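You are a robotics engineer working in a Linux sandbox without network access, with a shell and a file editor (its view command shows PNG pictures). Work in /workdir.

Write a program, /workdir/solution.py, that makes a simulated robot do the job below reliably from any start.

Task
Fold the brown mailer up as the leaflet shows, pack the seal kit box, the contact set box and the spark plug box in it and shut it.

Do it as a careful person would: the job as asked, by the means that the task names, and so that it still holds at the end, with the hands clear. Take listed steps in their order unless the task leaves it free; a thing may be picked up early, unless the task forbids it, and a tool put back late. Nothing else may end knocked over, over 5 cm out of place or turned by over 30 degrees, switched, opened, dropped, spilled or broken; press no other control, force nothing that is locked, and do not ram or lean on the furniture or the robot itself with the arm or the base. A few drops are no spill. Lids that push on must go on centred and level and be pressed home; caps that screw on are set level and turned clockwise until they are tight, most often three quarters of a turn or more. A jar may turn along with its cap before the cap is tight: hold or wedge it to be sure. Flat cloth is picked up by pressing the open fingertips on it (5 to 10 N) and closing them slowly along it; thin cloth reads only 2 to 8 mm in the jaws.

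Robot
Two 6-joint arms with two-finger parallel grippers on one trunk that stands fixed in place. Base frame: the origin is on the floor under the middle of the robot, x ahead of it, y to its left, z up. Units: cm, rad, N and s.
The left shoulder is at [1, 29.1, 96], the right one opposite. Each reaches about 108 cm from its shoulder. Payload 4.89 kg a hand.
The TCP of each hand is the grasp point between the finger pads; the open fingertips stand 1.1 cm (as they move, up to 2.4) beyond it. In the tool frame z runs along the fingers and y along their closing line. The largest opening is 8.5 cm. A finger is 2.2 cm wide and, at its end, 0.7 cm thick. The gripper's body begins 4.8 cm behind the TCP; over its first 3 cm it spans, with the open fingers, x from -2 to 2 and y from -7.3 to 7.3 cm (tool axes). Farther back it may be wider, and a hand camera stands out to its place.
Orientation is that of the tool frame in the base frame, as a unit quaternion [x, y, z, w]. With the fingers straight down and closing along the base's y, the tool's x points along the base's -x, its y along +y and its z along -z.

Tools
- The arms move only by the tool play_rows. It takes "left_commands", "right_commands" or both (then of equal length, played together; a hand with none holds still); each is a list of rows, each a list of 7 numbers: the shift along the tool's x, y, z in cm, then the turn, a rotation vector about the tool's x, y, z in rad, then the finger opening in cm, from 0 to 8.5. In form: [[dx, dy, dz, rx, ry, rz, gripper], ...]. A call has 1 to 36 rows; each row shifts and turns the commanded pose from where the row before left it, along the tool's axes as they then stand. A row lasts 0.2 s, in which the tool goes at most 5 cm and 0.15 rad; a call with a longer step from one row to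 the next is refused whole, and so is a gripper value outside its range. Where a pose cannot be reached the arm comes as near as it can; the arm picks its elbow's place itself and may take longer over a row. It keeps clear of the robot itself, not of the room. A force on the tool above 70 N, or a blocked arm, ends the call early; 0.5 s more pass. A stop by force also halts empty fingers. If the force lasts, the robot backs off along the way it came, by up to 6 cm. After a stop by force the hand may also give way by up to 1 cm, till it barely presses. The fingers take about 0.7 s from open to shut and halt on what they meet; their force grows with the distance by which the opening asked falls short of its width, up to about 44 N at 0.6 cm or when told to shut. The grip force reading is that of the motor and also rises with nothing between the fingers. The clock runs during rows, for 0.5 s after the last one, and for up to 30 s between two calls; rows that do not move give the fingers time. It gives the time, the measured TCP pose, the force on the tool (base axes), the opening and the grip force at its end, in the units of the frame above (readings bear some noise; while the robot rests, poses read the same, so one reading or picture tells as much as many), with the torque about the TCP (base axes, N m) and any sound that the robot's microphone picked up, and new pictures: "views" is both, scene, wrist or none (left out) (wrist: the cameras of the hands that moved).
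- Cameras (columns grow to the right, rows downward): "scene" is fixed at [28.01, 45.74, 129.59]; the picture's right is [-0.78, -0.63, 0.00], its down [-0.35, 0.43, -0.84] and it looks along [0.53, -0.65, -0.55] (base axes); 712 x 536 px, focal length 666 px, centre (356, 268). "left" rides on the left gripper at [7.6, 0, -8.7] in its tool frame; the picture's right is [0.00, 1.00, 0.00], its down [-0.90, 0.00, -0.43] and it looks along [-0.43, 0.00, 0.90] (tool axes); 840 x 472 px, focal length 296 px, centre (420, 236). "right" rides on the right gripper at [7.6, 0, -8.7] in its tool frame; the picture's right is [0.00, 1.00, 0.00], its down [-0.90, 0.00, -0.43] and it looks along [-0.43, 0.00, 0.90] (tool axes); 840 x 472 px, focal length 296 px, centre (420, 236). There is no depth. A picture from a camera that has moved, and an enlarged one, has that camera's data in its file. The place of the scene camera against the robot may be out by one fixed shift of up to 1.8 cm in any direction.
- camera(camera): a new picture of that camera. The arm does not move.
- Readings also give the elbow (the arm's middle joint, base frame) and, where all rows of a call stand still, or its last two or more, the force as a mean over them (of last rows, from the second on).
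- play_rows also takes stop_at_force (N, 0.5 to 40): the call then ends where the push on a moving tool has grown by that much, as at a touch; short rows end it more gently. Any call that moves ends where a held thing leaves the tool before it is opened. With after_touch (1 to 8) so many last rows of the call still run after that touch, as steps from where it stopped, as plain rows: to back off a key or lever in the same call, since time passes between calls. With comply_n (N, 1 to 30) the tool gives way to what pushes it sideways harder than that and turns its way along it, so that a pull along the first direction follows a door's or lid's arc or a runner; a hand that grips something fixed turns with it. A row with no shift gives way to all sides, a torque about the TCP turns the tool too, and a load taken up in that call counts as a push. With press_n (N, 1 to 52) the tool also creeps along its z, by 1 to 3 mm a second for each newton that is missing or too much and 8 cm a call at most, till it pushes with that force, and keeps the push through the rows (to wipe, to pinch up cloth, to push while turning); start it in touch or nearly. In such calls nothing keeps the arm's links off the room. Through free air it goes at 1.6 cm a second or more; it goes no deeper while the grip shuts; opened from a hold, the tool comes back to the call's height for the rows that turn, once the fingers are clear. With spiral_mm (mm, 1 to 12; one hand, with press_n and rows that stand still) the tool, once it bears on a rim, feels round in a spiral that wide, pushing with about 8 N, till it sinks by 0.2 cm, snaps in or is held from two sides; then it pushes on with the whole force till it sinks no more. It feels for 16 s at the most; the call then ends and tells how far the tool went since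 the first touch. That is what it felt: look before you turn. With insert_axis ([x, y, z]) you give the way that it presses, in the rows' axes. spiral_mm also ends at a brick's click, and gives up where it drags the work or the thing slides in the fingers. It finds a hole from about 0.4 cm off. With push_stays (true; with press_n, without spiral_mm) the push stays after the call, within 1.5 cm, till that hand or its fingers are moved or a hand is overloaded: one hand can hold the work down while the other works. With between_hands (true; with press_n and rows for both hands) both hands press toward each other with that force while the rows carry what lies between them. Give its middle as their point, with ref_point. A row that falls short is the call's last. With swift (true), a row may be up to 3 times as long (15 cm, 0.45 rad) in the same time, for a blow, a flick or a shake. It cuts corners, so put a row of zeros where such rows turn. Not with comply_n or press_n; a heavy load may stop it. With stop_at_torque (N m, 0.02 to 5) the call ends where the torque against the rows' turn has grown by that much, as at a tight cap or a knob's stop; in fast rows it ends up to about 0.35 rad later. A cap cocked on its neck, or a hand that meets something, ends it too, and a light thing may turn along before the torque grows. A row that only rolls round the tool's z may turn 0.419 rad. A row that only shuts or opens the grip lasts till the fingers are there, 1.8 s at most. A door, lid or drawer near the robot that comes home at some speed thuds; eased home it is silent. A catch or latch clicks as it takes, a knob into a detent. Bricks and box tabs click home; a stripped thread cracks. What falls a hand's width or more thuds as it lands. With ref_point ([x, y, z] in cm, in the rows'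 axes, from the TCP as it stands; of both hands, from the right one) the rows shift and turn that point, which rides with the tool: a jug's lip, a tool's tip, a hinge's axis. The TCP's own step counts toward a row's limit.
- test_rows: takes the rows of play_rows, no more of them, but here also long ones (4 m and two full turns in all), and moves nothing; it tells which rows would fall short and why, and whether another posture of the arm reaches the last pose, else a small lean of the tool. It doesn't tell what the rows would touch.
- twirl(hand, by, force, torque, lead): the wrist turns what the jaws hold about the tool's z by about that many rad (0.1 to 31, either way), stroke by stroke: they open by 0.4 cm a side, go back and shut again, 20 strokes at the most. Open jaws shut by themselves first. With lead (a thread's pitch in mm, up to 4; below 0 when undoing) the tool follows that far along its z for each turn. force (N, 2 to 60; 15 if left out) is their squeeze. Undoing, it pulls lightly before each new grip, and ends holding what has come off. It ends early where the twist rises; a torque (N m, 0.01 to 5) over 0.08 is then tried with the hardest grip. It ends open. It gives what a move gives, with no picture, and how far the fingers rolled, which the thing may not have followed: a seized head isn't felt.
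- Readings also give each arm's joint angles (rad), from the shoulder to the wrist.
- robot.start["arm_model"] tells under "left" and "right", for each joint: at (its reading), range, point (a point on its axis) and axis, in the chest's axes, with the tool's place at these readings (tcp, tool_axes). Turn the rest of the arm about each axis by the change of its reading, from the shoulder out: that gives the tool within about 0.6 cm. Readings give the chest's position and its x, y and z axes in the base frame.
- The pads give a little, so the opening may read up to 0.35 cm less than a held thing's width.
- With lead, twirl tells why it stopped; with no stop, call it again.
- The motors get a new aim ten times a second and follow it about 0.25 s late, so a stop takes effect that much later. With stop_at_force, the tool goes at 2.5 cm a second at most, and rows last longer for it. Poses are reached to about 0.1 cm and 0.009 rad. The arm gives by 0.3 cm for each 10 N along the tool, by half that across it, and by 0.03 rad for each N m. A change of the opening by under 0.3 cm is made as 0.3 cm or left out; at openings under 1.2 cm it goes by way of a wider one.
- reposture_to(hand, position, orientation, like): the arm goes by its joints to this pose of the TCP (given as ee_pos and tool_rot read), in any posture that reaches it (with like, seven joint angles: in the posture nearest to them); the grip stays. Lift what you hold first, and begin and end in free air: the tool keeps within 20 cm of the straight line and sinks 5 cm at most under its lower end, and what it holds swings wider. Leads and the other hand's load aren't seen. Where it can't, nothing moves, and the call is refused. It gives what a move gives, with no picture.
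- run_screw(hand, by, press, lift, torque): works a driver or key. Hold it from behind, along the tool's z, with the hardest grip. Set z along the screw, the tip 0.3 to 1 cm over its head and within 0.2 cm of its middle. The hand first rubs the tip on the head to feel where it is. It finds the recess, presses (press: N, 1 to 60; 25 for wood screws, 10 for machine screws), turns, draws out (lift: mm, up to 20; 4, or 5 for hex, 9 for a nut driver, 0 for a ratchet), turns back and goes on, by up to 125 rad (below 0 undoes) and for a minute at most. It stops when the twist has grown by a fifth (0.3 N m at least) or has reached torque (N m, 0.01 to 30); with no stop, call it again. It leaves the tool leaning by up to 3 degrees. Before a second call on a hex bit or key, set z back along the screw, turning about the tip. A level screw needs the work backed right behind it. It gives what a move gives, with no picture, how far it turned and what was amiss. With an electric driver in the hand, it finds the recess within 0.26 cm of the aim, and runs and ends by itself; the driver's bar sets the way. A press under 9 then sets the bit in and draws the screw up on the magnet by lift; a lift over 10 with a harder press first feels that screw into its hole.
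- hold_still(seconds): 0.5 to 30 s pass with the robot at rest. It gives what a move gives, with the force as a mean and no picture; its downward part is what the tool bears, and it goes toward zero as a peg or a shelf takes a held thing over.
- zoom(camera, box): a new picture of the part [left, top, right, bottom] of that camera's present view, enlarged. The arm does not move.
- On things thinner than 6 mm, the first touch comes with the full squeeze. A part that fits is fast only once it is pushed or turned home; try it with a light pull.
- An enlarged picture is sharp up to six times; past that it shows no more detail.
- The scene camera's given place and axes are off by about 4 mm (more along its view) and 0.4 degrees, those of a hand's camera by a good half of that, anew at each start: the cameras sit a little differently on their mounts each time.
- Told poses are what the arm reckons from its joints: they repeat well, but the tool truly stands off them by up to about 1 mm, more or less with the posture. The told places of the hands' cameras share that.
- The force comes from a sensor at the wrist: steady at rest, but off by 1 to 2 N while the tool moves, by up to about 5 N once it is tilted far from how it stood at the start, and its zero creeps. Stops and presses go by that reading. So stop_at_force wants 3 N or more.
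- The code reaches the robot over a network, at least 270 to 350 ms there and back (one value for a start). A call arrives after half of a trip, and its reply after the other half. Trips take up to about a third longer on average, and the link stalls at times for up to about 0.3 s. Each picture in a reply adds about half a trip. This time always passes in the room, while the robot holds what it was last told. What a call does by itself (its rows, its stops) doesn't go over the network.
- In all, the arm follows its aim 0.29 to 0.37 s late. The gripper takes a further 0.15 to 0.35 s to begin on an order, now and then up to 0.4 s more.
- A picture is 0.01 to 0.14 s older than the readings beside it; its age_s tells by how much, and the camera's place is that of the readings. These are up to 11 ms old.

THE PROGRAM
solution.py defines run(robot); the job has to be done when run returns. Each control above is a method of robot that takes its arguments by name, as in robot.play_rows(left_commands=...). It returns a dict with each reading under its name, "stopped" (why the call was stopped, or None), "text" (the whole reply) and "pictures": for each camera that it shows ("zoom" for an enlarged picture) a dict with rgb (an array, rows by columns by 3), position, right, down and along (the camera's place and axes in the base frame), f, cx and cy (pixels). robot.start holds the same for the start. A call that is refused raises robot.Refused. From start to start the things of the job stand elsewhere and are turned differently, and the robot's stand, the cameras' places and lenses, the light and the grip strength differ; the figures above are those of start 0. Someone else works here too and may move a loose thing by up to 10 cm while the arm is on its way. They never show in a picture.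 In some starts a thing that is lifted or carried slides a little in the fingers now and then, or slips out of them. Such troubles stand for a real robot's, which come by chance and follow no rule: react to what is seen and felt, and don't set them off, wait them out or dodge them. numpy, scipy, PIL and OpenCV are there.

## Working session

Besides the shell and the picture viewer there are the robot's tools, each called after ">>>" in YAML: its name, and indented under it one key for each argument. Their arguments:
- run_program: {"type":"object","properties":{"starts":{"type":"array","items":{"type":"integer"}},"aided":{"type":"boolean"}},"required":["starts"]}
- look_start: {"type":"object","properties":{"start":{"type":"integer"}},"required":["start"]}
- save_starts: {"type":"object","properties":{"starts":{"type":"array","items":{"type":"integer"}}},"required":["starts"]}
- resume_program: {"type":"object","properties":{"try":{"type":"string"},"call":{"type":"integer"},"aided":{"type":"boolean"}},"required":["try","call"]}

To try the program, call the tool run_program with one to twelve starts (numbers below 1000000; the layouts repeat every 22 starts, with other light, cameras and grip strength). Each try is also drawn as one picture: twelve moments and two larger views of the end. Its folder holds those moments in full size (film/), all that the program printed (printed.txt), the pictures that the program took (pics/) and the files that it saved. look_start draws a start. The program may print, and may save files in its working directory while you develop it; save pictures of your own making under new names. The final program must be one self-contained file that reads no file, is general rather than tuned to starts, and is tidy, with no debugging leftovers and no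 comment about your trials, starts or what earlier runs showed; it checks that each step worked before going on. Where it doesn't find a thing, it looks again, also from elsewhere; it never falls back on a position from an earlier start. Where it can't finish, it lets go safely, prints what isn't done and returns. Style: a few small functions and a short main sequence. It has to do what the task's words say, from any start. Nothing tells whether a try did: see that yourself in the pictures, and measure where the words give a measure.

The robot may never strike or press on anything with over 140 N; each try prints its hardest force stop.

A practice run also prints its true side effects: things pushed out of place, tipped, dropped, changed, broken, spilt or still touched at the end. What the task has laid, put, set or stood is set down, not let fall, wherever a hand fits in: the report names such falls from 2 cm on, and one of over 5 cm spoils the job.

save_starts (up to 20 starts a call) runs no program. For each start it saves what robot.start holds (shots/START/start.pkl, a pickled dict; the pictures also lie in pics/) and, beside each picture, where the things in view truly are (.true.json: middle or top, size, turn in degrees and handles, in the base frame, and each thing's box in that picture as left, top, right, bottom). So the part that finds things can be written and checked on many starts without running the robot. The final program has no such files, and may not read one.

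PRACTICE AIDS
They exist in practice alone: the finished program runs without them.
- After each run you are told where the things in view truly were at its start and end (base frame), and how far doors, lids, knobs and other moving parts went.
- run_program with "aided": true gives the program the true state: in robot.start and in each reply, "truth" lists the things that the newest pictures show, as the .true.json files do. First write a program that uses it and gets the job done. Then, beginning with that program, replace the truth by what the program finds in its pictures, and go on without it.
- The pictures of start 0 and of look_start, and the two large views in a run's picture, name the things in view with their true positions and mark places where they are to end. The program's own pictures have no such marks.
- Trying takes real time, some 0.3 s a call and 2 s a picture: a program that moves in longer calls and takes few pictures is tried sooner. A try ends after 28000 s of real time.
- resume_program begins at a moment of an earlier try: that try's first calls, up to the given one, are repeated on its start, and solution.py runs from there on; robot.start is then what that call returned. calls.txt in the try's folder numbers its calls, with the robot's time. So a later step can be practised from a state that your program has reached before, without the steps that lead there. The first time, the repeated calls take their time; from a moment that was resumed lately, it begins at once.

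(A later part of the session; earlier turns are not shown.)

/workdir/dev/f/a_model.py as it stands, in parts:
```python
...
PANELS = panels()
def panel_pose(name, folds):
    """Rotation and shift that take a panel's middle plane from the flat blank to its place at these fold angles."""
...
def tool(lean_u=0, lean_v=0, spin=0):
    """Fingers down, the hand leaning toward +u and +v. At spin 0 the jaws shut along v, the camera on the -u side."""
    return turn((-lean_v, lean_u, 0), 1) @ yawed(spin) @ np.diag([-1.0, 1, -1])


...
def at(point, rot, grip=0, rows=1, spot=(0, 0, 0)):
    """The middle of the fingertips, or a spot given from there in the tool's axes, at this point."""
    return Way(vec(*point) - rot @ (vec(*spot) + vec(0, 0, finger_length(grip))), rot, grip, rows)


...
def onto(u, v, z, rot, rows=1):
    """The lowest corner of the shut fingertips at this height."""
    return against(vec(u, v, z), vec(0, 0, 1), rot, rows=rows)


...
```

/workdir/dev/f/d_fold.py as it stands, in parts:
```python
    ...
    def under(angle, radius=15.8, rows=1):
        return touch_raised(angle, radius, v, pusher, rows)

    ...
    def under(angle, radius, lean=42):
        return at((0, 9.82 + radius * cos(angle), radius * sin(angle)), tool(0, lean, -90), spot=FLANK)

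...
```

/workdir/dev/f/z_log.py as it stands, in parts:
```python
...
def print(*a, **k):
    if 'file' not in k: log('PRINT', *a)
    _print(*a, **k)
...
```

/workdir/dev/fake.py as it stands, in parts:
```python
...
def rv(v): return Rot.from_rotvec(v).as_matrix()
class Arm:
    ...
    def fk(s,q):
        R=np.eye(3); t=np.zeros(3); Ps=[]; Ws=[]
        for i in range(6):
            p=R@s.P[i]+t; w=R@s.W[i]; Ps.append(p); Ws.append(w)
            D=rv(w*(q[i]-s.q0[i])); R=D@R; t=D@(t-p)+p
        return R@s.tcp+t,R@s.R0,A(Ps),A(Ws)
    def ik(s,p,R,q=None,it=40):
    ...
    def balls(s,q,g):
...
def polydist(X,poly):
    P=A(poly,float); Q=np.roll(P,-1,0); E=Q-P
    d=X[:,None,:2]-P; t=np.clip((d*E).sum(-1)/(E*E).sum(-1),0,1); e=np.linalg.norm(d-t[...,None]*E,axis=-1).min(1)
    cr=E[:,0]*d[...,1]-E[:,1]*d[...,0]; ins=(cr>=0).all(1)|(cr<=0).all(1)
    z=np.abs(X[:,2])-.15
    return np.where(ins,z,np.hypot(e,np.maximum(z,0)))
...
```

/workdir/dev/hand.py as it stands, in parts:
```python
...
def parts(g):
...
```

```bash
cd /workdir/dev; cat ops3.py | head -120; sed -n 1,30p ops4.py; cut -c1-200 ../runs/023_start45/log.txt | tail -50
```

```text
RH=T(0,-22,90); HH=(0,-3.3)
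def nudge(b,s):
    Rn=T(5,65,0); R=T(-15,10)
    w=lambda a,v=11.9: touch('wingL',(16.5,v),{'back':a},Rn)
    f=lambda a: touch('front',(-10.2,6),{'front':a},R)
    b.side(s,[at((-12,12,8),R),f(55),f(75),f(92),f(92)[:3]+(2,{'front':90}),f(70),at((-11,14,9),R),at((5,22,10),T(0,45)),w(50,17),w(50),w(65),w(80),w(94),w(94)[:3]+(2,{'back':90}),w(80),w(80,17)],[at((0,-4,10),RH)]+hold(*HH,RH,1.2),v=3,tag='N')
    b.look('n'); S.update(front=86,back=84)
def side(b,s):
    R0=T(0,0,-90); X=(-1.07,0,0)
    b.side(s,[at((0,25,8),R0),at((0,23,1),R0,off=X),at((0,23,-.12),R0,off=X,n=4)],([at((0,-4,10),RH)] if s>0 else [])+hold(*HH,RH,1.2,above=3),tag='E reach')
    b.side(s,[at((0,21.55,-.12),R0,off=X)],v=.25,tag='E push')
    def edge(p,over=.42):
        st={'topL':p*.5,'innerL':p*.5}; Q,t=place('innerL',st)
        return at(Q@A(0,21.95-over,-.15)+t,R0,off=X,st=st)
    b.side(s,[edge(4),edge(8),edge(8,-.6)],v=.4,tag='E pry')
    b.look()
    b.side(s,[at((0,22.5,.03),R0,off=X,n=2),at((0,22.5,.03),R0,off=X,n=1),at((0,21.7,.03),R0,off=X,n=3)],tag='E again')
    b.look()
    def ramp(p,lean,over):
        st={'topL':p*.5,'innerL':p*.5}; Q,t=place('innerL',st)
        return at(Q@A(0,21.95-over,-.15)+t,T(0,lean,-90),off=(-1.07,0,-.7),st=st)
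    b.side(s,[ramp(12,8,.25),ramp(16,20,.25),ramp(20,32,.25),ramp(23,42,.25)],v=.5,w=.09,tag='E lift')
    b.look()
    arc=lambda a,r,lean=42: at((0,9.82+r*cos(a),r*sin(a)),T(0,lean,-90),off=X,st={'outerL':a-3,'topL':8,'innerL':8})
    inner=lambda o,p,R,r=4.7: touch('innerL',(0,16.3+r),{'outerL':o,'topL':max(p-14,p/2),'innerL':min(14,p/2)},R)
    b.side(s,[arc(13,9.8),arc(22,8.5),arc(36,8.3),arc(50,8.3,38)],v=1,tag='E under')
    b.look()
    b.side(s,[inner(65,15,T(0,30,-80),2.2),inner(88,15,T(0,25,-55),2.2),inner(90,40,T(0,15,-25),2.3),inner(90,65,T(0,5,0),2.6),inner(90,82,T(),3.1)],v=1.2,tag='E raise')
    b.look()
    jaw=lambda vin,g,z,p,n=1: at((0,vin+g/2,z),T(),g=g,n=n,st={'outerL':90,'topL':min(85,p*.8),'innerL':p-min(85,p*.8)})
    b.side(s,[jaw(6.3,g,6.9,82,2) for g in (1.5,3,4.3,5.5,5.5)],tag='E open')
    b.look()
    b.side(s,[jaw(6.3,5.5,5,110)],v=.6,tag='E down')
    b.look()
    b.side(s,[jaw(6.3,4.8,4.4,120,2),jaw(6.3,4.1,3.8,128,2),jaw(6.8,3.6,3,138,2),jaw(7.7,3.6,2.9,150,3)],tag='E in')
    b.look()
    b.side(s,[jaw(9.5-g/2,g,2.9,180,2) for g in (2.7,1.8,0)],tag='E pinch')
    log({k:v for k,v in b.last.items() if 'left' not in k and 'right' not in k and k not in('pictures','truth')})
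    b.look(); S.update(mirror(dict(outerL=90,topL=80,innerL=100,feL=90,beL=90),s))
    b.side(s,[at((0,9.5,2.9),T(),g=2.6,n=3)],tag='E let go')
    b.side(s,[at((0,9.5,10),T(),g=2.6),PARK],tag='E leave')
    b.side(s,None,[onto(*HH,1.5,RH,2),at((0,-4,10),RH)],tag='E release')
    b.look('s%dc'%s); b.update()
def seat(b):
    w=[at((0,12,10),T(0,15)),onto(0,9.4,7.2,T(0,15)),onto(0,9.4,6.2,T(0,15),2),onto(-.1,9.4,5.1,T(0,15),3)]
    M=np.diag([1.,-1,1]); m=lambda w:[(M@p,M@R@M,*r) for p,R,*r in w]
    b.go(w,m(w),tag='seat'); b.look()
    w=[onto(0,9.4,8,T(0,15),2),PARK]
    b.go(w,m(w),tag='seat up'); b.look()
def shove(b,h,v0,v1,W):
    sg=np.sign(v1-v0); R=T()
    b.go(**{h:[at((0,v0-sg*(W/2+1.5),8),R),at((0,v0-sg*(W/2+1.5),.9),R,n=4),at((0,v1-sg*(W/2+.8),.9),R,n=6),at((0,v1-sg*(W/2+1.5),1.5),R,n=2),at((0,v1-sg*(W/2+1.5),10),R)]},tag='shove')
def pack(b):
    b.go(right=[at((0,-2,12),T())]); shove(b,'right',0,6.2,2.4)
    for name,s,v,v1,xy in (('seal kit box',-1,-2,-5.15,(85.7,-33.1,91,4.5)),('contact set box',-1,1.05,0,(81.9,-16.3,-84,4.))):
        h='left' if s>0 else 'right'; go=lambda w,**k:b.go(**{h:w},**k)
        c=b.Y.T@(A(*xy[:2],74)-b.c); W=xy[3]; a=(xy[2]-1+80)%180-80; R=T(0,0,a); G=W+2.4
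        go([at((0,s*16,14),T()),at(c+[0,0,14],R,G),at(c+[0,0,3.5],R,G),at(c+[0,0,1.1],R,G,3)],tag='reach')
        p=b.Y.T@(b.cmd[h][0]-b.c); tcp=lambda q,R,g,n=1:(A(q),R,g,n,None)
        go([tcp(p,R,W-.2,2)],tag='grip')
        g=W-.2; R2=T(); z=p[2]
        go([tcp(p+[0,0,3],R,g,2),tcp(p+[0,0,8],R,g),tcp((0,s*16,z+8),R2,g),tcp((0,v,z+8),R2,g),tcp((0,v,z+1.5),R2,g,3),tcp((0,v,z+.33),R2,g,3)],v=3,tag='carry')
        go([tcp((0,v,z+.33),R2,W+.6,2)],tag='open')
        go([tcp((0,v,z+8),R2,W+.6,4)],tag='up')
        if v1: shove(b,h,v,v1,W)
        b.look()
    b.side(-1,[PARK]); b.look('p'); b.update()
M=np.diag([1.,-1,1])
def mir(w): return [(M@p,M@R@M,g,n,st and mirror(st,-1)) for p,R,g,n,st in w]
def edge_on(panel,pt,st,gam,g,back=0,n=1):
    Q,t=place(panel,{**S,**st}); z=-Q@A(cos(gam),sin(gam),0); y=Q[:,2]*-1
    R=np.c_[np.cross(y,z),y,z]
    return (Q@A(*pt,0)+t-z*(back+2.36),R,g,n,st)
3 E reach t 157.8 L [-0.0,3.4,0.6] F[-3,1,24] R [0.0,-24.0,-0.0] F[0,-1,3] 
4 E push t 160.1 L F[-3,1,24] R [0.1,-23.0,0.0] F[-1,-12,5] 
5 E pry t 162.4 L F[-3,1,24] R [0.0,-23.6,0.9] F[0,0,0] 
    back=84 beL=94 beR=93 feL=92 front=87 innerR=1 lid=-15 topR=1 wingL=1 ([66.3, 4.1, 74.1], 1.0, 0)
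7 E again t 165.2 L F[-3,1,24] R [0.0,-23.0,0.0] F[0,-8,1] 
    back=84 beL=94 feL=92 feR=91 front=87 innerR=1 lid=-15 topR=1 wingL=1 ([66.3, 4.1, 74.1], 1.0, 0)
9 E lift t 168.8 L F[-3,1,25] R [0.0,-21.7,1.0] F[-1,1,-2] 
    back=84 beL=94 beR=93 feL=92 front=87 innerR=5 lid=-15 outerR=8 topR=5 wingL=1 ([66.3, 4.1, 74.1], 1.0, 0)
11 E under t 172.4 L F[-3,1,24] R [0.0,-16.1,5.7] F[-1,-1,-1] 
    back=84 beL=94 beR=93 feL=92 feR=91 front=87 outerR=50 topR=2 wingR=1 ([66.3, 4.1, 74.1], 1.0, 0)
13 E raise t 177.4 L F[-3,1,24] R [0.0,-6.2,6.9] F[1,-2,2] 
    back=84 beL=94 beR=93 feL=92 feR=92 front=87 innerR=11 lid=-15 outerR=90 topR=68 wingR=1 ([66.3, 4.1, 74.1], 1.0, 0)
15 E open t 181.1 L F[-3,1,24] R [0.0,-9.1,7.0] F[1,0,2] 5.57 
    back=84 beL=94 beR=93 feL=92 feR=91 front=87 innerR=9 outerR=82 topR=79 wingR=1 ([66.3, 4.1, 74.1], 1.0, 0)
17 E down t 183.5 L F[-2,1,24] R [0.0,-8.9,5.3] F[0,2,5] 5.6 
    back=85 beL=94 beR=95 feL=92 feR=91 front=87 innerR=30 outerR=83 topR=80 wingR=1 ([66.3, 4.1, 74.1], 1.0, 0)
19 E in t 186.9 L F[-3,1,24] R [-0.0,-9.4,2.8] F[1,3,0] 3.48 
    back=85 beL=94 beR=89 feL=92 feR=89 front=87 innerR=64 outerR=88 topR=90 wingR=1 ([66.3, 4.1, 74.1], 1.0, 0)
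21 E pinch t 190.6 L F[-2,1,24] R [-0.1,-9.5,3.0] F[-1,-2,4] 0.91 
{'stopped': None, 'text': "t: 190.6\nleft_ee_pos: [66.21, 8.35, 76.82]\nleft_tool_rot: [0.689, 0.699, -0.133, 0.139]\nleft_wrist_force: [-2.1, 0.8, 24.0]\nleft_moment: [0.18, 0.14, -0.03]\nleft_grippe
    back=85 beL=94 beR=90 feL=92 feR=90 front=87 innerR=110 outerR=90 topR=71 wingR=1 ([66.3, 4.1, 74.1], 1.0, 0)
23 E let go t 194.2 L F[-2,1,24] R [-0.0,-9.5,2.9] F[0,0,1] 2.6 
24 E leave t 196.9 L F[-2,0,24] R [-8.0,-24.0,16.1] F[2,1,1] 
25 E release t 199.0 L [0.0,4.1,10.0] F[0,-1,0] R F[1,0,1] 
    back=84 beL=94 feL=92 front=87 innerR=106 lid=-15 outerR=90 topR=73 wingL=1 ([66.3, 4.1, 74.1], 1.0, 0)
27 E reach t 204.6 L [-0.0,24.1,0.0] F[1,0,2] R [0.1,-3.3,0.6] F[-3,-2,22] 
28 E push t 206.9 L [-0.1,23.1,-0.0] F[-1,10,2] R F[-3,-2,23] 
29 E pry t 209.2 L [-0.0,23.6,0.9] F[0,-1,0] R F[-3,-2,23] 
    back=84 beR=90 feR=90 front=87 innerL=1 innerR=106 lid=-15 outerR=90 topL=1 topR=73 wingR=1 ([66.3, 4.1, 74.1], 1.0, 0)
31 E again t 212.0 L [-0.1,23.1,0.1] F[0,5,0] R F[-3,-2,23] 
    back=84 beR=90 feR=90 front=87 innerL=1 innerR=106 lid=-15 outerR=90 topL=1 topR=74 wingR=1 ([66.3, 4.1, 74.1], 1.0, 0)
33 E lift t 215.6 L [-0.1,21.7,1.0] F[0,-1,-1] R F[-3,-2,23] 
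    back=84 beR=90 feR=90 front=87 innerL=5 innerR=105 lid=-15 outerL=8 outerR=90 topL=5 topR=74 wingR=1 ([66.3, 4.1, 74.1], 1.0, 0)
35 E under t 219.3 L [-0.0,16.1,5.8] F[1,1,-1] R F[-3,-2,23] 
    back=84 beL=94 beR=90 feL=92 feR=90 front=87 innerL=5 innerR=105 outerL=48 outerR=90 topL=6 topR=74 ([66.3, 4.1, 74.1], 1.0, 0)
37 E raise t 224.4 L [-0.1,6.3,7.0] F[1,1,2] R F[-3,-1,24] 
    back=84 beL=94 beR=90 feL=95 feR=90 front=87 innerL=11 innerR=105 outerL=91 outerR=90 topL=67 topR=74 ([66.3, 4.1, 74.1], 1.0, 0)
39 E open t 228.0 L [-0.0,9.1,7.0] F[-1,-1,2] 5.57 R F[-3,-2,23] 
    back=84 beL=94 beR=90 feL=92 feR=90 front=87 innerL=9 innerR=105 outerL=84 outerR=90 topL=76 topR=74 ([66.3, 4.1, 74.1], 1.0, 0)
41 E down t 230.4 L [-0.0,9.1,5.2] F[-1,-1,5] 5.6 R F[-2,-1,23] 
    back=85 beL=95 beR=90 feL=92 feR=90 front=87 innerL=28 innerR=105 outerL=85 outerR=90 topL=82 topR=74 ([66.3, 4.1, 74.1], 1.0, 0)
43 E in t 233.8 L [-0.1,9.5,3.0] F[0,-4,0] 3.69 R F[-3,-1,23] 
    back=85 beL=89 beR=90 feL=89 feR=90 front=87 innerL=57 innerR=105 outerL=89 outerR=90 topL=95 topR=74 ([66.3, 4.1, 74.1], 1.0, 0)
45 E pinch t 237.7 L [-0.1,9.3,3.0] F[0,-8,0] 1.81 R F[-2,-1,24] 
{'stopped': None, 'text': "t: 237.7\nleft_ee_pos: [66.05, 13.42, 79.34]\nleft_tool_rot: [-0.007, 1.0, -0.01, -0.002]\nleft_wrist_force: [0.6, -7.5, -0.3]\nleft_moment: [-0.58, 0.01, 0.07]\nleft_grippe
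    back=85 beL=89 beR=90 feL=89 feR=90 front=87 innerL=74 innerR=105 outerL=89 outerR=90 topL=89 topR=74 ([66.3, 4.2, 74.1], 1.0, 0)
47 E let go t 240.7 L [-0.1,9.5,3.0] F[0,-1,2] 2.64 R F[-2,-1,23] 
48 E leave t 244.1 L [-8.0,24.0,16.1] F[0,0,-1] R F[-4,0,24] 
49 E release t 246.1 L F[0,-1,-1] R [0.0,-4.0,10.0] F[0,1,-1] 
    back=85 beR=90 feL=89 feR=90 front=87 innerL=40 innerR=105 lid=-15 outerR=90 topR=74 wingR=1 ([66.3, 4.2, 74.1], 1.0, 0)
```

View /workdir/runs/031_start20/film.png

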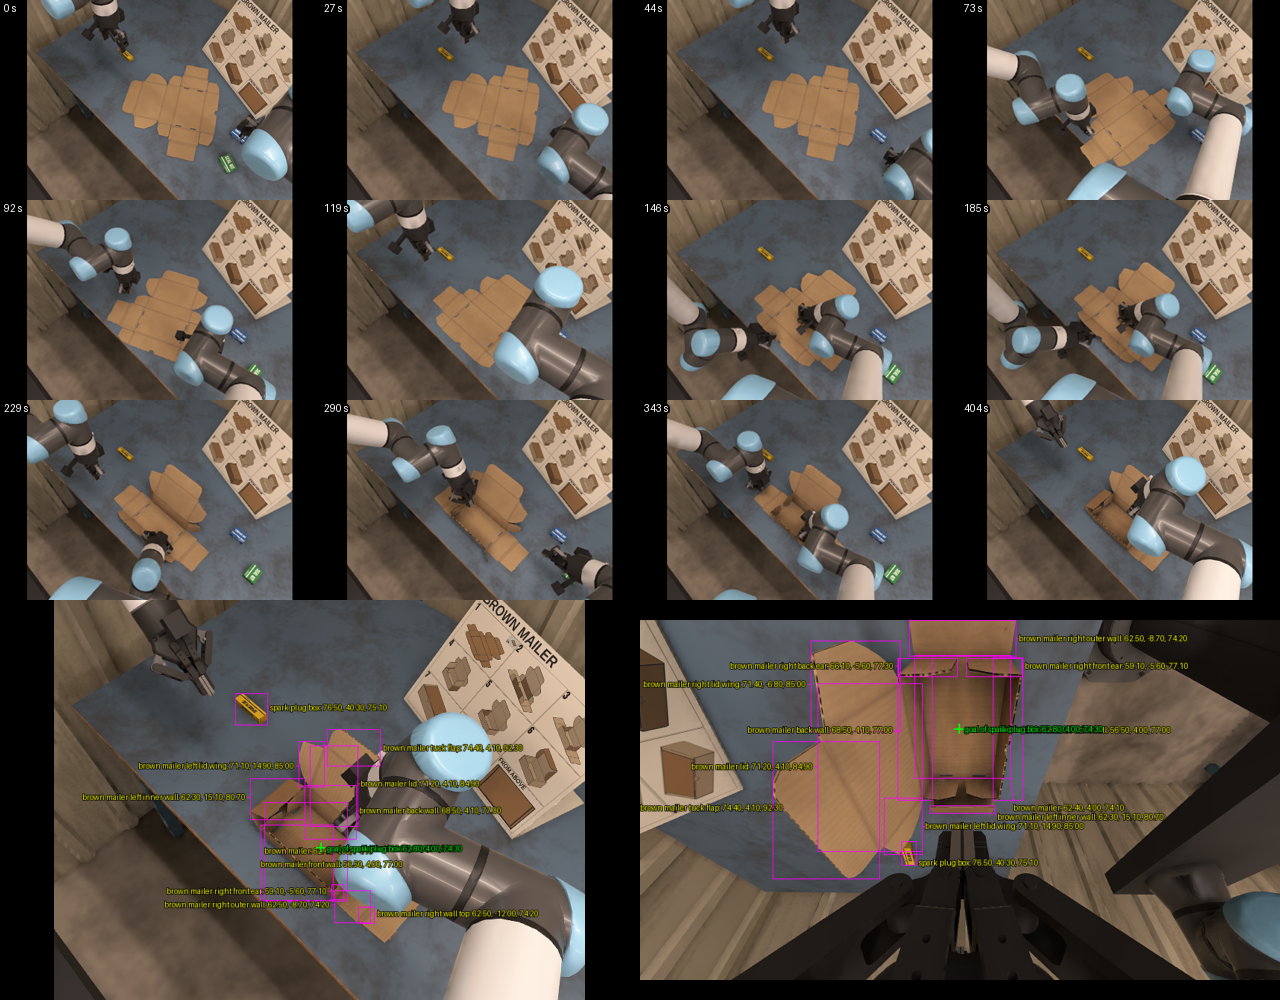

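```bash
cd /workdir/dev
cat hand.py fk2.py opt.py; sed -n 1,80p fake.py
```

```text
import numpy as np
A=np.array
def boxpts(x,y,z,s=.5):
    g=[np.linspace(a,b,max(2,int(np.ceil(abs(b-a)/s))+1)) for a,b in (x,y,z)]
    P=np.stack(np.meshgrid(*g,indexing='ij'),-1)
    m=np.ones(P.shape[:3],bool); m[1:-1,1:-1,1:-1]=False
    return P[m]
def cyl(r,z,s=.8):
    a=np.linspace(0,2*np.pi,int(2*np.pi*r/s),endpoint=False)
    return A([(r*np.cos(t),r*np.sin(t),k) for t in a for k in np.linspace(*z,int(abs(z[1]-z[0])/s)+2)])
def tiplen(g): return np.interp(g,[0,2,4.5,6.5,8.5],[2.36,2.39,2.16,1.75,1.08])
_c={}
def parts(g):
    g=round(g*4)/4
    if g in _c: return _c[g]
    t=tiplen(g); h=g/2; f=g/8.5
    both=lambda P: np.r_[P,P*[1,-1,1]]
    def slab(st,s=.5):
        out=[]
        for a,b in zip(st,st[1:]):
            for k in np.linspace(0,1,int(abs(a[0]-b[0])/s)+2):
                z,y0,y1,x=A(a)+(A(b)-A(a))*k; out.append(boxpts((-x,x),(y0,y1),(z,z)))
        return both(np.concatenate(out))
    d={'tip':slab([(t,h,h+.42,1.07),(t-.4,h,h+.7,1.07),(t-1.5,h,h+.9,1.07)]),
       'pad':slab([(t-1.5,h,h+.9,1.07),(t-3.75,h,h+1.4,1.07)]),
       'link':slab([(t-3.75,h,h+1.5,1.35),(t-4.3,h,h+2.2,1.9),(t-5.0,h*.9,h+3.1,1.9),(t-5.8,h*.8,h+3.5-.5*f,1.9),(-6.5+.6*f,0,6.3+f,1.9),(-8,0,6.3+.7*f,1.9)]),
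       'body':np.r_[boxpts((-3.1,3.1),(-4.2,4.2),(-7,-9)),cyl(4.1,(-9,-19))],
       'wrist':cyl(4.6,(-19,-29)),
       'cam':np.r_[boxpts((7.2,10.4),(-1.4,1.4),(-8.2,-11.6)),boxpts((4,8),(-.7,.7),(-10.3,-11.7))],
       'box':boxpts((-5.4,-3.5),(-2,2),(-9,-12.5))}
    _c[g]=d; return d
"""offline kinematic check of the f/ program: python3 fk2.py START [v]   env X,Y"""
import sys,os,numpy as np
sys.path.insert(0,'/workdir/dev')
import fake
from fake import A,Rot
from hand import parts
from scipy.spatial import cKDTree
class Fake(fake.Fake):
    low=[]; job=None; far=0
    def reply(s):
        r=super().reply()
        for h in s.arm: r[h+'_gripper_force']=20 if 1.5<s.g[h]<5.9 and 'pick' in s.tag else 0; r[h+'_gripper_width']=max(s.g[h],.3) if 'crease' in s.tag else s.g[h]+.2*('pick' in s.tag)
        return r
    def clear(s,i,near):
        W={}; f=s.job.arms.frame; Y=ns['yawed'](f[2])
        for h,a in s.arm.items():
            p,R=a.fk(a.q)[:2]; p=p+[0,0,max(0,74-(parts(s.g[h])['tip']@R.T+p)[:,2].min())]; W[h]=np.concatenate(list(parts(s.g[h]).values()))@R.T+p
            X=(W[h]-[f[0],f[1],74])@Y
            if s.tag.split(':')[0] not in('pick','set_down','put_aside','pack','slide_blank','feel_table'):
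                s.low.append(X[X[:,2]<2.8][::5,:2])
            B=a.balls(a.q,s.g[h]); s.far=max(s.far,(B[:,0]+B[:,3]-np.maximum(B[:,2]-74,0)*.2).max())
            P=parts(s.g[h])
            for nm in('cam','link','body'):
                d=(P[nm]@R.T+p)[:,2].min()-74
                if d<near.get(h[0]+nm+'-table',(9,))[0]: near[h[0]+nm+'-table']=(d-.5,i)
        d=cKDTree(W['left'][::2]).query(W['right'][::2],distance_upper_bound=4)[0].min()
        if d-1.5<near.get('hands',(9,))[0]: near['hands']=(d-1.5,i)
    def play_rows(s,**k):
        s.bot=1; r=super().play_rows(**k)
        if 'stop_at_force' in k and 'feel_table' in s.tag:
            h='left' if 'left_commands' in k else 'right'; p,R=s.cmd[h]; s.cmd[h]=(A([p[0],p[1],76.67]),R); s.arm[h].q=s.arm[h].ik(*s.cmd[h])[0]
            r=s.reply(); r['stopped']='force'
        return r
os.makedirs('/tmp/fk',exist_ok=True); os.chdir('/tmp/fk')
ns={}; exec(open('/workdir/solution.py').read(),ns)
def attempt(job,what,action,done,tries=3,folds=None):
    if what.startswith(('move','lay','feel')):
        for i in range(tries):
            if done(): break
            if f.verbose or what[:4]=='move' or i: print('  -',what)
            action(); job.look()
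        else: print('NOT DONE',what)
    elif 'ONLY' not in os.environ or what.startswith('pack'):
        action(); job.look()
        if 'front wall' in what: job.folds.update(lid=-15)
        if 'roll the left' in what: job.folds.update(outer=90)
        if what.startswith('pack'): job.boxes[what[9:]]=job.boxes[what[9:]]._replace(pose=job.arms.frame)
ns['attempt']=attempt
ns['fold']=lambda job,what,action,slack,**folds:(attempt(job,what,action,None),job.folds.update(folds))
if 'X' in os.environ: ns['work_place']=lambda job:A([float(os.environ['X']),float(os.environ.get('Y',0)),0])
for n in sys.argv[1].split(','):
    f=Fake(int(n),'v' in sys.argv); print('== start',n); ns['run'](f)
    print('t %.0f calls %d far %.0f'%(f.t,f.n,f.far),f.job.arms.frame.round(1),[b.pose.round().tolist() for b in f.job.boxes.values()] if 'v' in sys.argv else '')
if 'LOW' in os.environ:
    P=np.concatenate(f.low)
    for u in range(-20,30,3):
        m=(P[:,0]>=u)&(P[:,0]<u+3)
        if m.any(): print('u',u,'v %.0f..%.0f'%(P[m,1].min(),P[m,1].max()))
import os,sys,pickle
os.makedirs('/tmp/fk',exist_ok=True); os.chdir('/tmp/fk'); sys.path.insert(0,'/workdir/dev')
from fake import polydist,Arm
from hand import parts
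exec(open('/workdir/dev/lib1.py').read())
AM=pickle.load(open('/workdir/shots/45/start.pkl','rb'))['arm_model']
def clear(wp,states,skip=('tip','pad'),show=False):
    p,R,g=wp[:3]; best=(9,)
    for nm,X in parts(g).items():
        if nm in skip: continue
        X=X[::2]@R.T+p; best=min(best,(X[:,2].min()+.3,nm,'table'))
        for st in states:
            for k in SHAPES:
                Q,t=place(k,st); Z=(X-t)@Q; Z=Z[np.abs(Z[:,2])<4]
                if len(Z): best=min(best,(polydist(Z,SHAPES[k]).min()+(.6 if k in('base','outerL','outerR') and not st.get(k) else 0),nm,k))
    return best
def reach(wp,h,xs=(62,70.4)):
    for x in xs:
        a=Arm(AM[h]); p0,R0=a.fk(a.q)[:2]; p,R=A(x,0,74)+wp[0],wp[1]; w=Rot.from_matrix(R0.T@R).as_rotvec()
        for f in np.linspace(.2,1,5): a.q,e=a.ik(p0+(p-p0)*f,R0@rv(w*f))
        if e>.05 or a.q[2]<.35: return False
    return True
def search(f,lo,hi,n=250,seed=0):
    rng=np.random.default_rng(seed); lo,hi=A(lo),A(hi); R=[]
    for i in range(n):
        x=rng.uniform(lo,hi) if i<n//2 else np.clip(max(R,key=lambda r:r[0][0])[1]+rng.normal(size=len(lo))*(hi-lo)*.1,lo,hi)
        R.append((f(x),x))
    for s,x in sorted(R,key=lambda r:-r[0][0])[:3]: print(round(s[0],2),s[1:],x.round(1))
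from scipy.spatial import cKDTree
def cloud(wp): return np.concatenate([X[::3] for X in parts(wp[2]).values()])@wp[1].T+wp[0]
def gap(a,b): return (cKDTree(cloud(a)).query(cloud(b))[0].min()-2,'hands')
import numpy as np, pickle
from scipy.spatial.transform import Rotation as Rot
A=np.array
def rv(v): return Rot.from_rotvec(v).as_matrix()
class Arm:
    def __init__(s,m):
        s.idx=[0,1,3,4,5,6]
        s.q0=A(m['at'])[s.idx]; s.P=A(m['point'])[s.idx]+[0,0,96]; s.W=A(m['axis'])[s.idx]; s.W/=np.linalg.norm(s.W,axis=1)[:,None]
        s.tcp=A(m['tcp'])+[0,0,96]; s.R0=Rot.from_matrix(A(m['tool_axes']).T).as_matrix(); s.rng=A(m['range'])[s.idx]; s.q=s.q0.copy()
    def fk(s,q):
        R=np.eye(3); t=np.zeros(3); Ps=[]; Ws=[]
        for i in range(6):
            p=R@s.P[i]+t; w=R@s.W[i]; Ps.append(p); Ws.append(w)
            D=rv(w*(q[i]-s.q0[i])); R=D@R; t=D@(t-p)+p
        return R@s.tcp+t,R@s.R0,A(Ps),A(Ws)
    def ik(s,p,R,q=None,it=40):
        q=(s.q if q is None else q).copy()
        for _ in range(it):
            x,Q,P,W=s.fk(q)
            e=np.r_[p-x,30*Rot.from_matrix(R@Q.T).as_rotvec()]
            if np.linalg.norm(e)<.01: break
            J=np.vstack([np.cross(W,x-P).T,30*W.T])
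            d=J.T@np.linalg.solve(J@J.T+.5*np.eye(6),e)
            q=np.clip(q+d/max(1,np.abs(d).max()/.3),s.rng[:,0],s.rng[:,1])
        return q,np.linalg.norm(e)
    def balls(s,q,g):
        x,R,P,W=s.fk(q); out=[]
        def cap(a,b,r,name):
            for t in np.linspace(0,1,max(2,int(np.linalg.norm(b-a)/2.5))): out.append((*(a+(b-a)*t),r,name))
        side=(P[4]-P[3])/np.linalg.norm(P[4]-P[3])
        cap(P[1],P[2]+side*13.1,5.8,0); cap(P[2]+side*13.1,P[2],5.8,0); cap(P[2],P[3],4.2,1)
        cap(P[3]-side*2,P[4],4.2,2)
        w3=x-R[:,2]*24.2; f=(w3-P[4])/10
        cap(P[4]-f*2,w3,4.2,3); cap(w3-R[:,2]*2,x-R[:,2]*11,4.3,4)
        T=lambda *v: x+R@A(v,float)
        cap(T(7.6,0,-9.5),T(8.6,0,-11.5),2.6,5); cap(T(-5,0,-11),T(-5,0,-13),2,5)
        tip=2.4-1.3*(g/8.5)**2
        for sg in (-1,1):
            cap(T(0,sg*(g/2+.4),tip-.9),T(0,sg*(g/2+.4),tip-3.5),.9,7)
            cap(T(0,sg*(g/2+1.6),tip-4.8),T(0,sg*(4.9+g*.07),-7),1.6,6); cap(T(0,sg*3,-8.5),T(0,0,-8),3,6)
        return A(out)
NAMES=['upper','fore','w1','w2','hand','cam','knuckle','finger']
import sys; sys.path.insert(0,'/workdir/dev')
from hand import parts
def polydist(X,poly):
    P=A(poly,float); Q=np.roll(P,-1,0); E=Q-P
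    d=X[:,None,:2]-P; t=np.clip((d*E).sum(-1)/(E*E).sum(-1),0,1); e=np.linalg.norm(d-t[...,None]*E,axis=-1).min(1)
    cr=E[:,0]*d[...,1]-E[:,1]*d[...,0]; ins=(cr>=0).all(1)|(cr<=0).all(1)
    z=np.abs(X[:,2])-.15
    return np.where(ins,z,np.hypot(e,np.maximum(z,0)))
class Refused(Exception): pass
class Fake:
    Refused=Refused
    def __init__(s,n,verbose=True):
        s.start=pickle.load(open(f'/workdir/shots/{n}/start.pkl','rb'))
        import json
        T={}
        for c in ['scene','left','right']:
            for t in json.load(open(f'/workdir/shots/{n}/pics/000_{c}.true.json'))['things']: T[t['name']]=t
        s.start['truth']=[dict(t,now=45) if 'now' in t else t for t in T.values()]
        s.arm={h:Arm(s.start['arm_model'][h]) for h in ('left','right')}
        s.cmd={h:s.arm[h].fk(s.arm[h].q)[:2] for h in s.arm}; s.g={h:8.5 for h in s.arm}; s.t=0; s.n=0; s.verbose=verbose; s.tag=''
    def reply(s):
        r=dict(s.start); r['t']=round(s.t,1); r['text']=''; r['pictures']=dict(r['pictures'],zoom=r['pictures']['scene'])
        for h,a in s.arm.items():
            p,R=a.fk(a.q)[:2]; r[h+'_ee_pos']=p.round(2).tolist(); r[h+'_tool_rot']=Rot.from_matrix(R).as_quat().round(3).tolist(); r[h+'_gripper_width']=s.g[h]
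            r[h+'_joint angles']=np.insert(a.q,2,0).tolist()
        return r
    def note(s,bot,i,tag,S,place,SHAPES):
        s.bot,s.i0,s.tag,s.S,s.place,s.SHAPES=bot,i,tag,S,place,SHAPES
        if not hasattr(s,'over'): s.over={'left':{},'right':{}}; s.prev={'left':{},'right':{}}
    def clear(s,i,near):
        b=s.bot
        for h,sts in b.sts.items():
            if s.i0+i<len(sts):
                st,f=sts[s.i0+i]; st=st or {}; a=s.prev[h]
                s.over[h]={k:a.get(k,s.S.get(k,0))*(1-f)+st.get(k,s.S.get(k,0))*f for k in {*a,*st}}
                if f==1: s.prev[h]=st; s.over[h]=dict(st)
        ang={**s.S,**s.over['left'],**s.over['right']}; pl={k:s.place(k,ang) for k in s.SHAPES}; W={}
        for h,a in s.arm.items():
```

```bash
cd /workdir/dev; cat > opt2.py <<'E'
import os,sys,pickle
os.makedirs('/tmp/fk',exist_ok=True); os.chdir('/tmp/fk'); sys.path.insert(0,'/workdir/dev')
from fake import polydist,Arm,rv,Rot
from hand import parts
from scipy.spatial import cKDTree
exec(open('/workdir/dev/f/a_model.py').read())
A=np.array
AM=pickle.load(open('/workdir/shots/45/start.pkl','rb'))['arm_model']
def clear(wp,states,skip=('tip','pad'),only=None):
    p,R,g=wp[:3]; best=(9,)
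    for nm,X in parts(g).items():
        X=X[::2]@R.T+p
        if nm not in skip: best=min(best,(X[:,2].min()+.3,nm,'table'))
        for st in states:
            for k in PANELS:
                if nm in skip and k not in (only or ()): continue
                Q,t=panel_pose(k,st); Z=(X-t)@Q; Z=Z[np.abs(Z[:,2])<4]
                if len(Z): best=min(best,(polydist(Z,PANELS[k][3]).min(),nm,k))
    return best
def solve(wp,h,x):
    a=Arm(AM[h]); p0,R0=a.fk(a.q)[:2]; p,R=A([x,0,74])+wp[0],wp[1]; w=Rot.from_matrix(R0.T@R).as_rotvec()
    for f in np.linspace(.2,1,5): a.q,e=a.ik(p0+(p-p0)*f,R0@rv(w*f))
    return a,e
def arms(L,R,xs=(62,70.4)):
    best=(9,)
    for x in xs:
        (a,e),(b,e2)=solve(L,'left',x),solve(R,'right',x)
        if max(e,e2)>.05 or min(a.q[2],b.q[2])<.35: return (-9,'reach')
        P,Q=a.balls(a.q,L[2]),b.balls(b.q,R[2]); P=P[P[:,4]<5]; Q2=Q; 
        d=np.linalg.norm(P[:,None,:3]-Q[None,:,:3],axis=2)-P[:,None,3]-Q[None,:,3]
        best=min(best,(d.min()-2,'arms'))
    return best
def search(f,lo,hi,n=250,seed=0):
    rng=np.random.default_rng(seed); lo,hi=A(lo),A(hi); R=[]
    for i in range(n):
        x=rng.uniform(lo,hi) if i<n//2 else np.clip(max(R,key=lambda r:r[0][0])[1]+rng.normal(size=len(lo))*(hi-lo)*.1,lo,hi)
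        R.append((f(x),x))
    for s,x in sorted(R,key=lambda r:-r[0][0])[:3]: print(round(s[0],2),s[1:],x.round(1))
def cloud(wp): return np.concatenate([X[::3] for X in parts(wp[2]).values()])@wp[1].T+wp[0]
def gap(a,b): return (cKDTree(cloud(a)).query(cloud(b))[0].min()-1,'hands')
E
cat > /tmp/s1.py <<'E'
exec(open('/workdir/dev/opt2.py').read())
st=dict(front=87,back=85,lid=-15,front_ear=90,back_ear=90,front_ear_r=90,back_ear_r=90,outer=90,top=70,inner=110)
st2=dict(st,outer_r=90,top_r=80,inner_r=100)
def f(x):
    L=at((x[0],9.5,2.9),tool(x[1],0),1.75); R=onto(x[2],9.35,6.3,tool(x[3],x[4],x[5]))
    c=min(clear(L,[st2],only=('front','back','lid','wing')),clear(R,[st2],only=('front','back','lid','wing')),gap(L,R))
    if c[0]<0: return c
    return min(c,arms(L,R))
for seed,(lo,hi) in enumerate([([-2.5,-35,2,-10,-50,-90],[0.5,0,4.2,15,-10,120]),([0,-5,-4.2,-50,-55,-90],[3,12,-2,-10,-5,120])]):
  for s in range(2): search(f,lo,hi,300,seed=s); print()
E
time python /tmp/s1.py
```

```text
0.32 ('link', 'outer') [ -0.6 -33.5   2.4   2.5 -48.8 -49.8]
0.32 ('link', 'outer') [ -0.9 -35.    2.7   2.  -43.1 -42.2]
0.32 ('link', 'outer') [ -0.8 -34.3   2.6  -0.7 -50.  -48.8]

0.37 ('link', 'outer') [ -1.  -29.2   3.    2.2 -32.9  23.3]
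0.35 ('link', 'inner') [ -1.2 -30.2   2.8   2.1 -35.7  14.6]
0.35 ('box', 'lid') [ -1.5 -29.4   3.    3.  -30.5  20.1]

0.62 ('link', 'inner') [  0.4   0.   -4.  -45.3 -55.   77.6]
0.62 ('link', 'inner') [  0.7  -0.   -4.2 -46.8 -49.   65.3]
0.62 ('link', 'inner') [  0.6   0.1  -4.2 -45.3 -51.   85.1]

0.62 ('link', 'inner') [  2.1   0.   -4.2 -48.8 -53.8  79.5]
0.62 ('link', 'inner') [  2.4   0.   -4.2 -42.8 -52.4  39.1]
0.62 ('link', 'inner') [  2.6   0.   -4.2 -44.  -40.8  79. ]

real	0m55.999s
user	0m54.826s
sys	0m0.159s
```

```bash
cd /workdir/dev; cat > /tmp/s1.py <<'E'
exec(open('/workdir/dev/opt2.py').read())
st=dict(front=87,back=85,lid=-15,front_ear=90,back_ear=90,front_ear_r=90,back_ear_r=90,outer=90,top=70,inner=110)
st2=dict(st,outer_r=90,top_r=80,inner_r=100)
st3=dict(st2,outer=0,top=0,inner=0,front_ear=170,back_ear=170)
def f(x,show=False):
    L=at((x[0],9.5,2.9),tool(x[1],0),2.5); R=onto(x[2],9.35,6.3,tool(x[3],x[4],x[5]))
    cs=[clear(L,[st3],only=('front','back','lid','wing')),clear(R,[st2],only=('back','lid','wing')),gap(L,R)]
    cs=[(c[0]+.6,)+c[1:] for c in cs[:2]]+cs[2:]
    c=min(cs)
    if show: print(x,[(round(c[0],2),)+c[1:] for c in cs+[arms(L,R)]])
    if c[0]<0: return c
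    return min(c,arms(L,R))
if __name__=='__main__':
  search(f,[0,0,-3.6,-50,-55,-90],[2.5,0,-2,-10,-5,120],300,seed=0); print()
  for x in ([2,0,-3.3,-42,-42,60],[2,0,-3.3,-35,-45,70],[2,0,-3.3,-30,-45,90],[2,0,-3.3,-35,-40,45],[1.5,0,-3.3,-38,-42,60],[2,0,-3.3,-20,-50,90],[2,0,-3.3,-15,-45,90]): f(x,True)
E
time python /tmp/s1.py
```

```text
1.54 ('hands',) [  1.8   0.   -3.5 -37.2 -55.  -90. ]
1.51 ('hands',) [  2.    0.   -3.5 -36.  -55.  -90. ]
1.51 ('link', 'front') [  1.8   0.   -3.5 -38.2 -55.  -90. ]

[2, 0, -3.3, -42, -42, 60] [(np.float64(2.14), 'box', 'lid'), (np.float64(2.57), 'link', 'front'), (np.float64(0.84), 'hands'), (np.float64(2.22), 'arms')]
[2, 0, -3.3, -35, -45, 70] [(np.float64(2.14), 'box', 'lid'), (np.float64(2.58), 'link', 'front'), (np.float64(0.94), 'hands'), (np.float64(1.73), 'arms')]
[2, 0, -3.3, -30, -45, 90] [(np.float64(2.14), 'box', 'lid'), (np.float64(1.07), 'cam', 'front'), (np.float64(0.73), 'hands'), (np.float64(1.07), 'arms')]
[2, 0, -3.3, -35, -40, 45] [(np.float64(2.14), 'box', 'lid'), (np.float64(2.89), 'link', 'front'), (np.float64(-0.29), 'hands'), (np.float64(2.14), 'arms')]
[1.5, 0, -3.3, -38, -42, 60] [(np.float64(2.61), 'box', 'lid'), (np.float64(2.73), 'link', 'front'), (np.float64(0.43), 'hands'), (np.float64(1.67), 'arms')]
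[2, 0, -3.3, -20, -50, 90] [(np.float64(2.14), 'box', 'lid'), (np.float64(0.45), 'cam', 'front'), (np.float64(-0.45), 'hands'), (np.float64(0.79), 'arms')]
[2, 0, -3.3, -15, -45, 90] [(np.float64(2.14), 'box', 'lid'), (np.float64(1.41), 'cam', 'front'), (np.float64(-0.85), 'hands'), (np.float64(-0.06), 'arms')]
real	0m13.874s
user	0m13.793s
sys	0m0.080s
```

```bash
cd /workdir/dev; cat > /tmp/s2.py <<'E'
__name__='x'
exec(open('/tmp/s1.py').read())
def g(x,show=False):
    sp=np.degrees(np.arctan2(x[2],-x[3]))+180+x[4]
    return f([x[0],0,x[1],x[2],x[3],sp],show)
search(g,[1,-3.8,-50,-50,-8],[2.6,-2.5,-20,-15,8],200,seed=0)
for x in ([2,-3.3,-38,-46,0],[2,-3.3,-35,-35,0],[2.4,-3.5,-40,-40,0],[2.4,-3.5,-30,-40,0],[2.4,-3.5,-45,-35,0]): g(x,True)
E
time python /tmp/s2.py
```

```text
0.28 ('hands',) [  1.3  -2.5 -48.6 -50.   -8. ]
0.27 ('hands',) [  1.3  -2.5 -50.  -50.   -8. ]
0.26 ('hands',) [  1.2  -2.6 -50.  -50.   -8. ]
[2, 0, -3.3, -38, -46, np.float64(140.4403320310055)] [(np.float64(2.14), 'box', 'lid'), (np.float64(1.26), 'link', 'front'), (np.float64(-0.66), 'hands'), (np.float64(1.86), 'arms')]
[2, 0, -3.3, -35, -35, np.float64(135.0)] [(np.float64(2.14), 'box', 'lid'), (np.float64(2.22), 'link', 'front'), (np.float64(-0.84), 'hands'), (np.float64(0.7), 'arms')]
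[2.4, 0, -3.5, -40, -40, np.float64(135.0)] [(np.float64(1.76), 'box', 'lid'), (np.float64(1.57), 'link', 'front'), (np.float64(-0.87), 'hands'), (np.float64(2.22), 'arms')]
[2.4, 0, -3.5, -30, -40, np.float64(143.13010235415598)] [(np.float64(1.76), 'box', 'lid'), (np.float64(2.16), 'link', 'front'), (np.float64(-0.79), 'hands'), (np.float64(1.07), 'arms')]
[2.4, 0, -3.5, -45, -35, np.float64(127.8749836510982)] [(np.float64(1.76), 'box', 'lid'), (np.float64(1.78), 'link', 'front'), (np.float64(-0.97), 'hands'), (np.float64(2.4), 'arms')]
real	0m9.156s
user	0m8.894s
sys	0m0.136s
```

```bash
cd /workdir/dev; cat > /tmp/s2.py <<'E'
__name__='x'
exec(open('/tmp/s1.py').read())
print(AM['left']['range'])
search(f,[-2,-45,2,-3,-32,-20],[0,-20,4,8,-10,100],300,seed=0)
for x in ([-1.2,-35,3,2,-28,20],[-1.2,-40,3,2,-25,20],[-1.2,-40,3,0,-25,40],[-1,-40,3,0,-20,90],[-1,-40,3,0,-12,90],[-1,-40,3,0,-12,45]): f(x,True)
E
time python /tmp/s2.py
```

```text
[[-2.96706, 2.96706], [-1.65806, 1.95477], [0.0, 0.0], [0.03491, 2.86234], [-1.15192, 4.76475], [-2.96706, 2.96706], [-3.05433, 3.05433]]
1.08 ('arms',) [  0.  -39.5   3.6  -3.  -32.   21.8]
1.07 ('link', 'front_ear') [ -0.  -39.6   3.5  -3.  -32.   23.3]
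1.06 ('hands',) [  0.  -39.3   3.6  -3.  -32.   26.2]
[-1.2, -35, 3, 2, -28, 20] [(np.float64(0.51), 'link', 'front_ear'), (np.float64(1.26), 'box', 'lid'), (np.float64(1.73), 'hands'), (np.float64(0.92), 'arms')]
[-1.2, -40, 3, 2, -25, 20] [(np.float64(0.47), 'link', 'front_ear'), (np.float64(1.33), 'box', 'tuck'), (np.float64(2.27), 'hands'), (np.float64(1.34), 'arms')]
[-1.2, -40, 3, 0, -25, 40] [(np.float64(0.47), 'link', 'front_ear'), (np.float64(0.75), 'link', 'lid'), (np.float64(1.22), 'hands'), (np.float64(2.43), 'arms')]
[-1, -40, 3, 0, -20, 90] [(np.float64(0.47), 'link', 'front_ear'), (np.float64(0.46), 'link', 'lid'), (np.float64(-0.06), 'hands'), (np.float64(0.8), 'arms')]
[-1, -40, 3, 0, -12, 90] [(np.float64(0.47), 'link', 'front_ear'), (np.float64(0.54), 'link', 'lid'), (np.float64(-0.03), 'hands'), (np.float64(0.46), 'arms')]
[-1, -40, 3, 0, -12, 45] [(np.float64(0.47), 'link', 'front_ear'), (np.float64(0.92), 'link', 'lid'), (np.float64(0.56), 'hands'), (np.float64(1.87), 'arms')]
real	0m15.515s
user	0m15.241s
sys	0m0.117s
```

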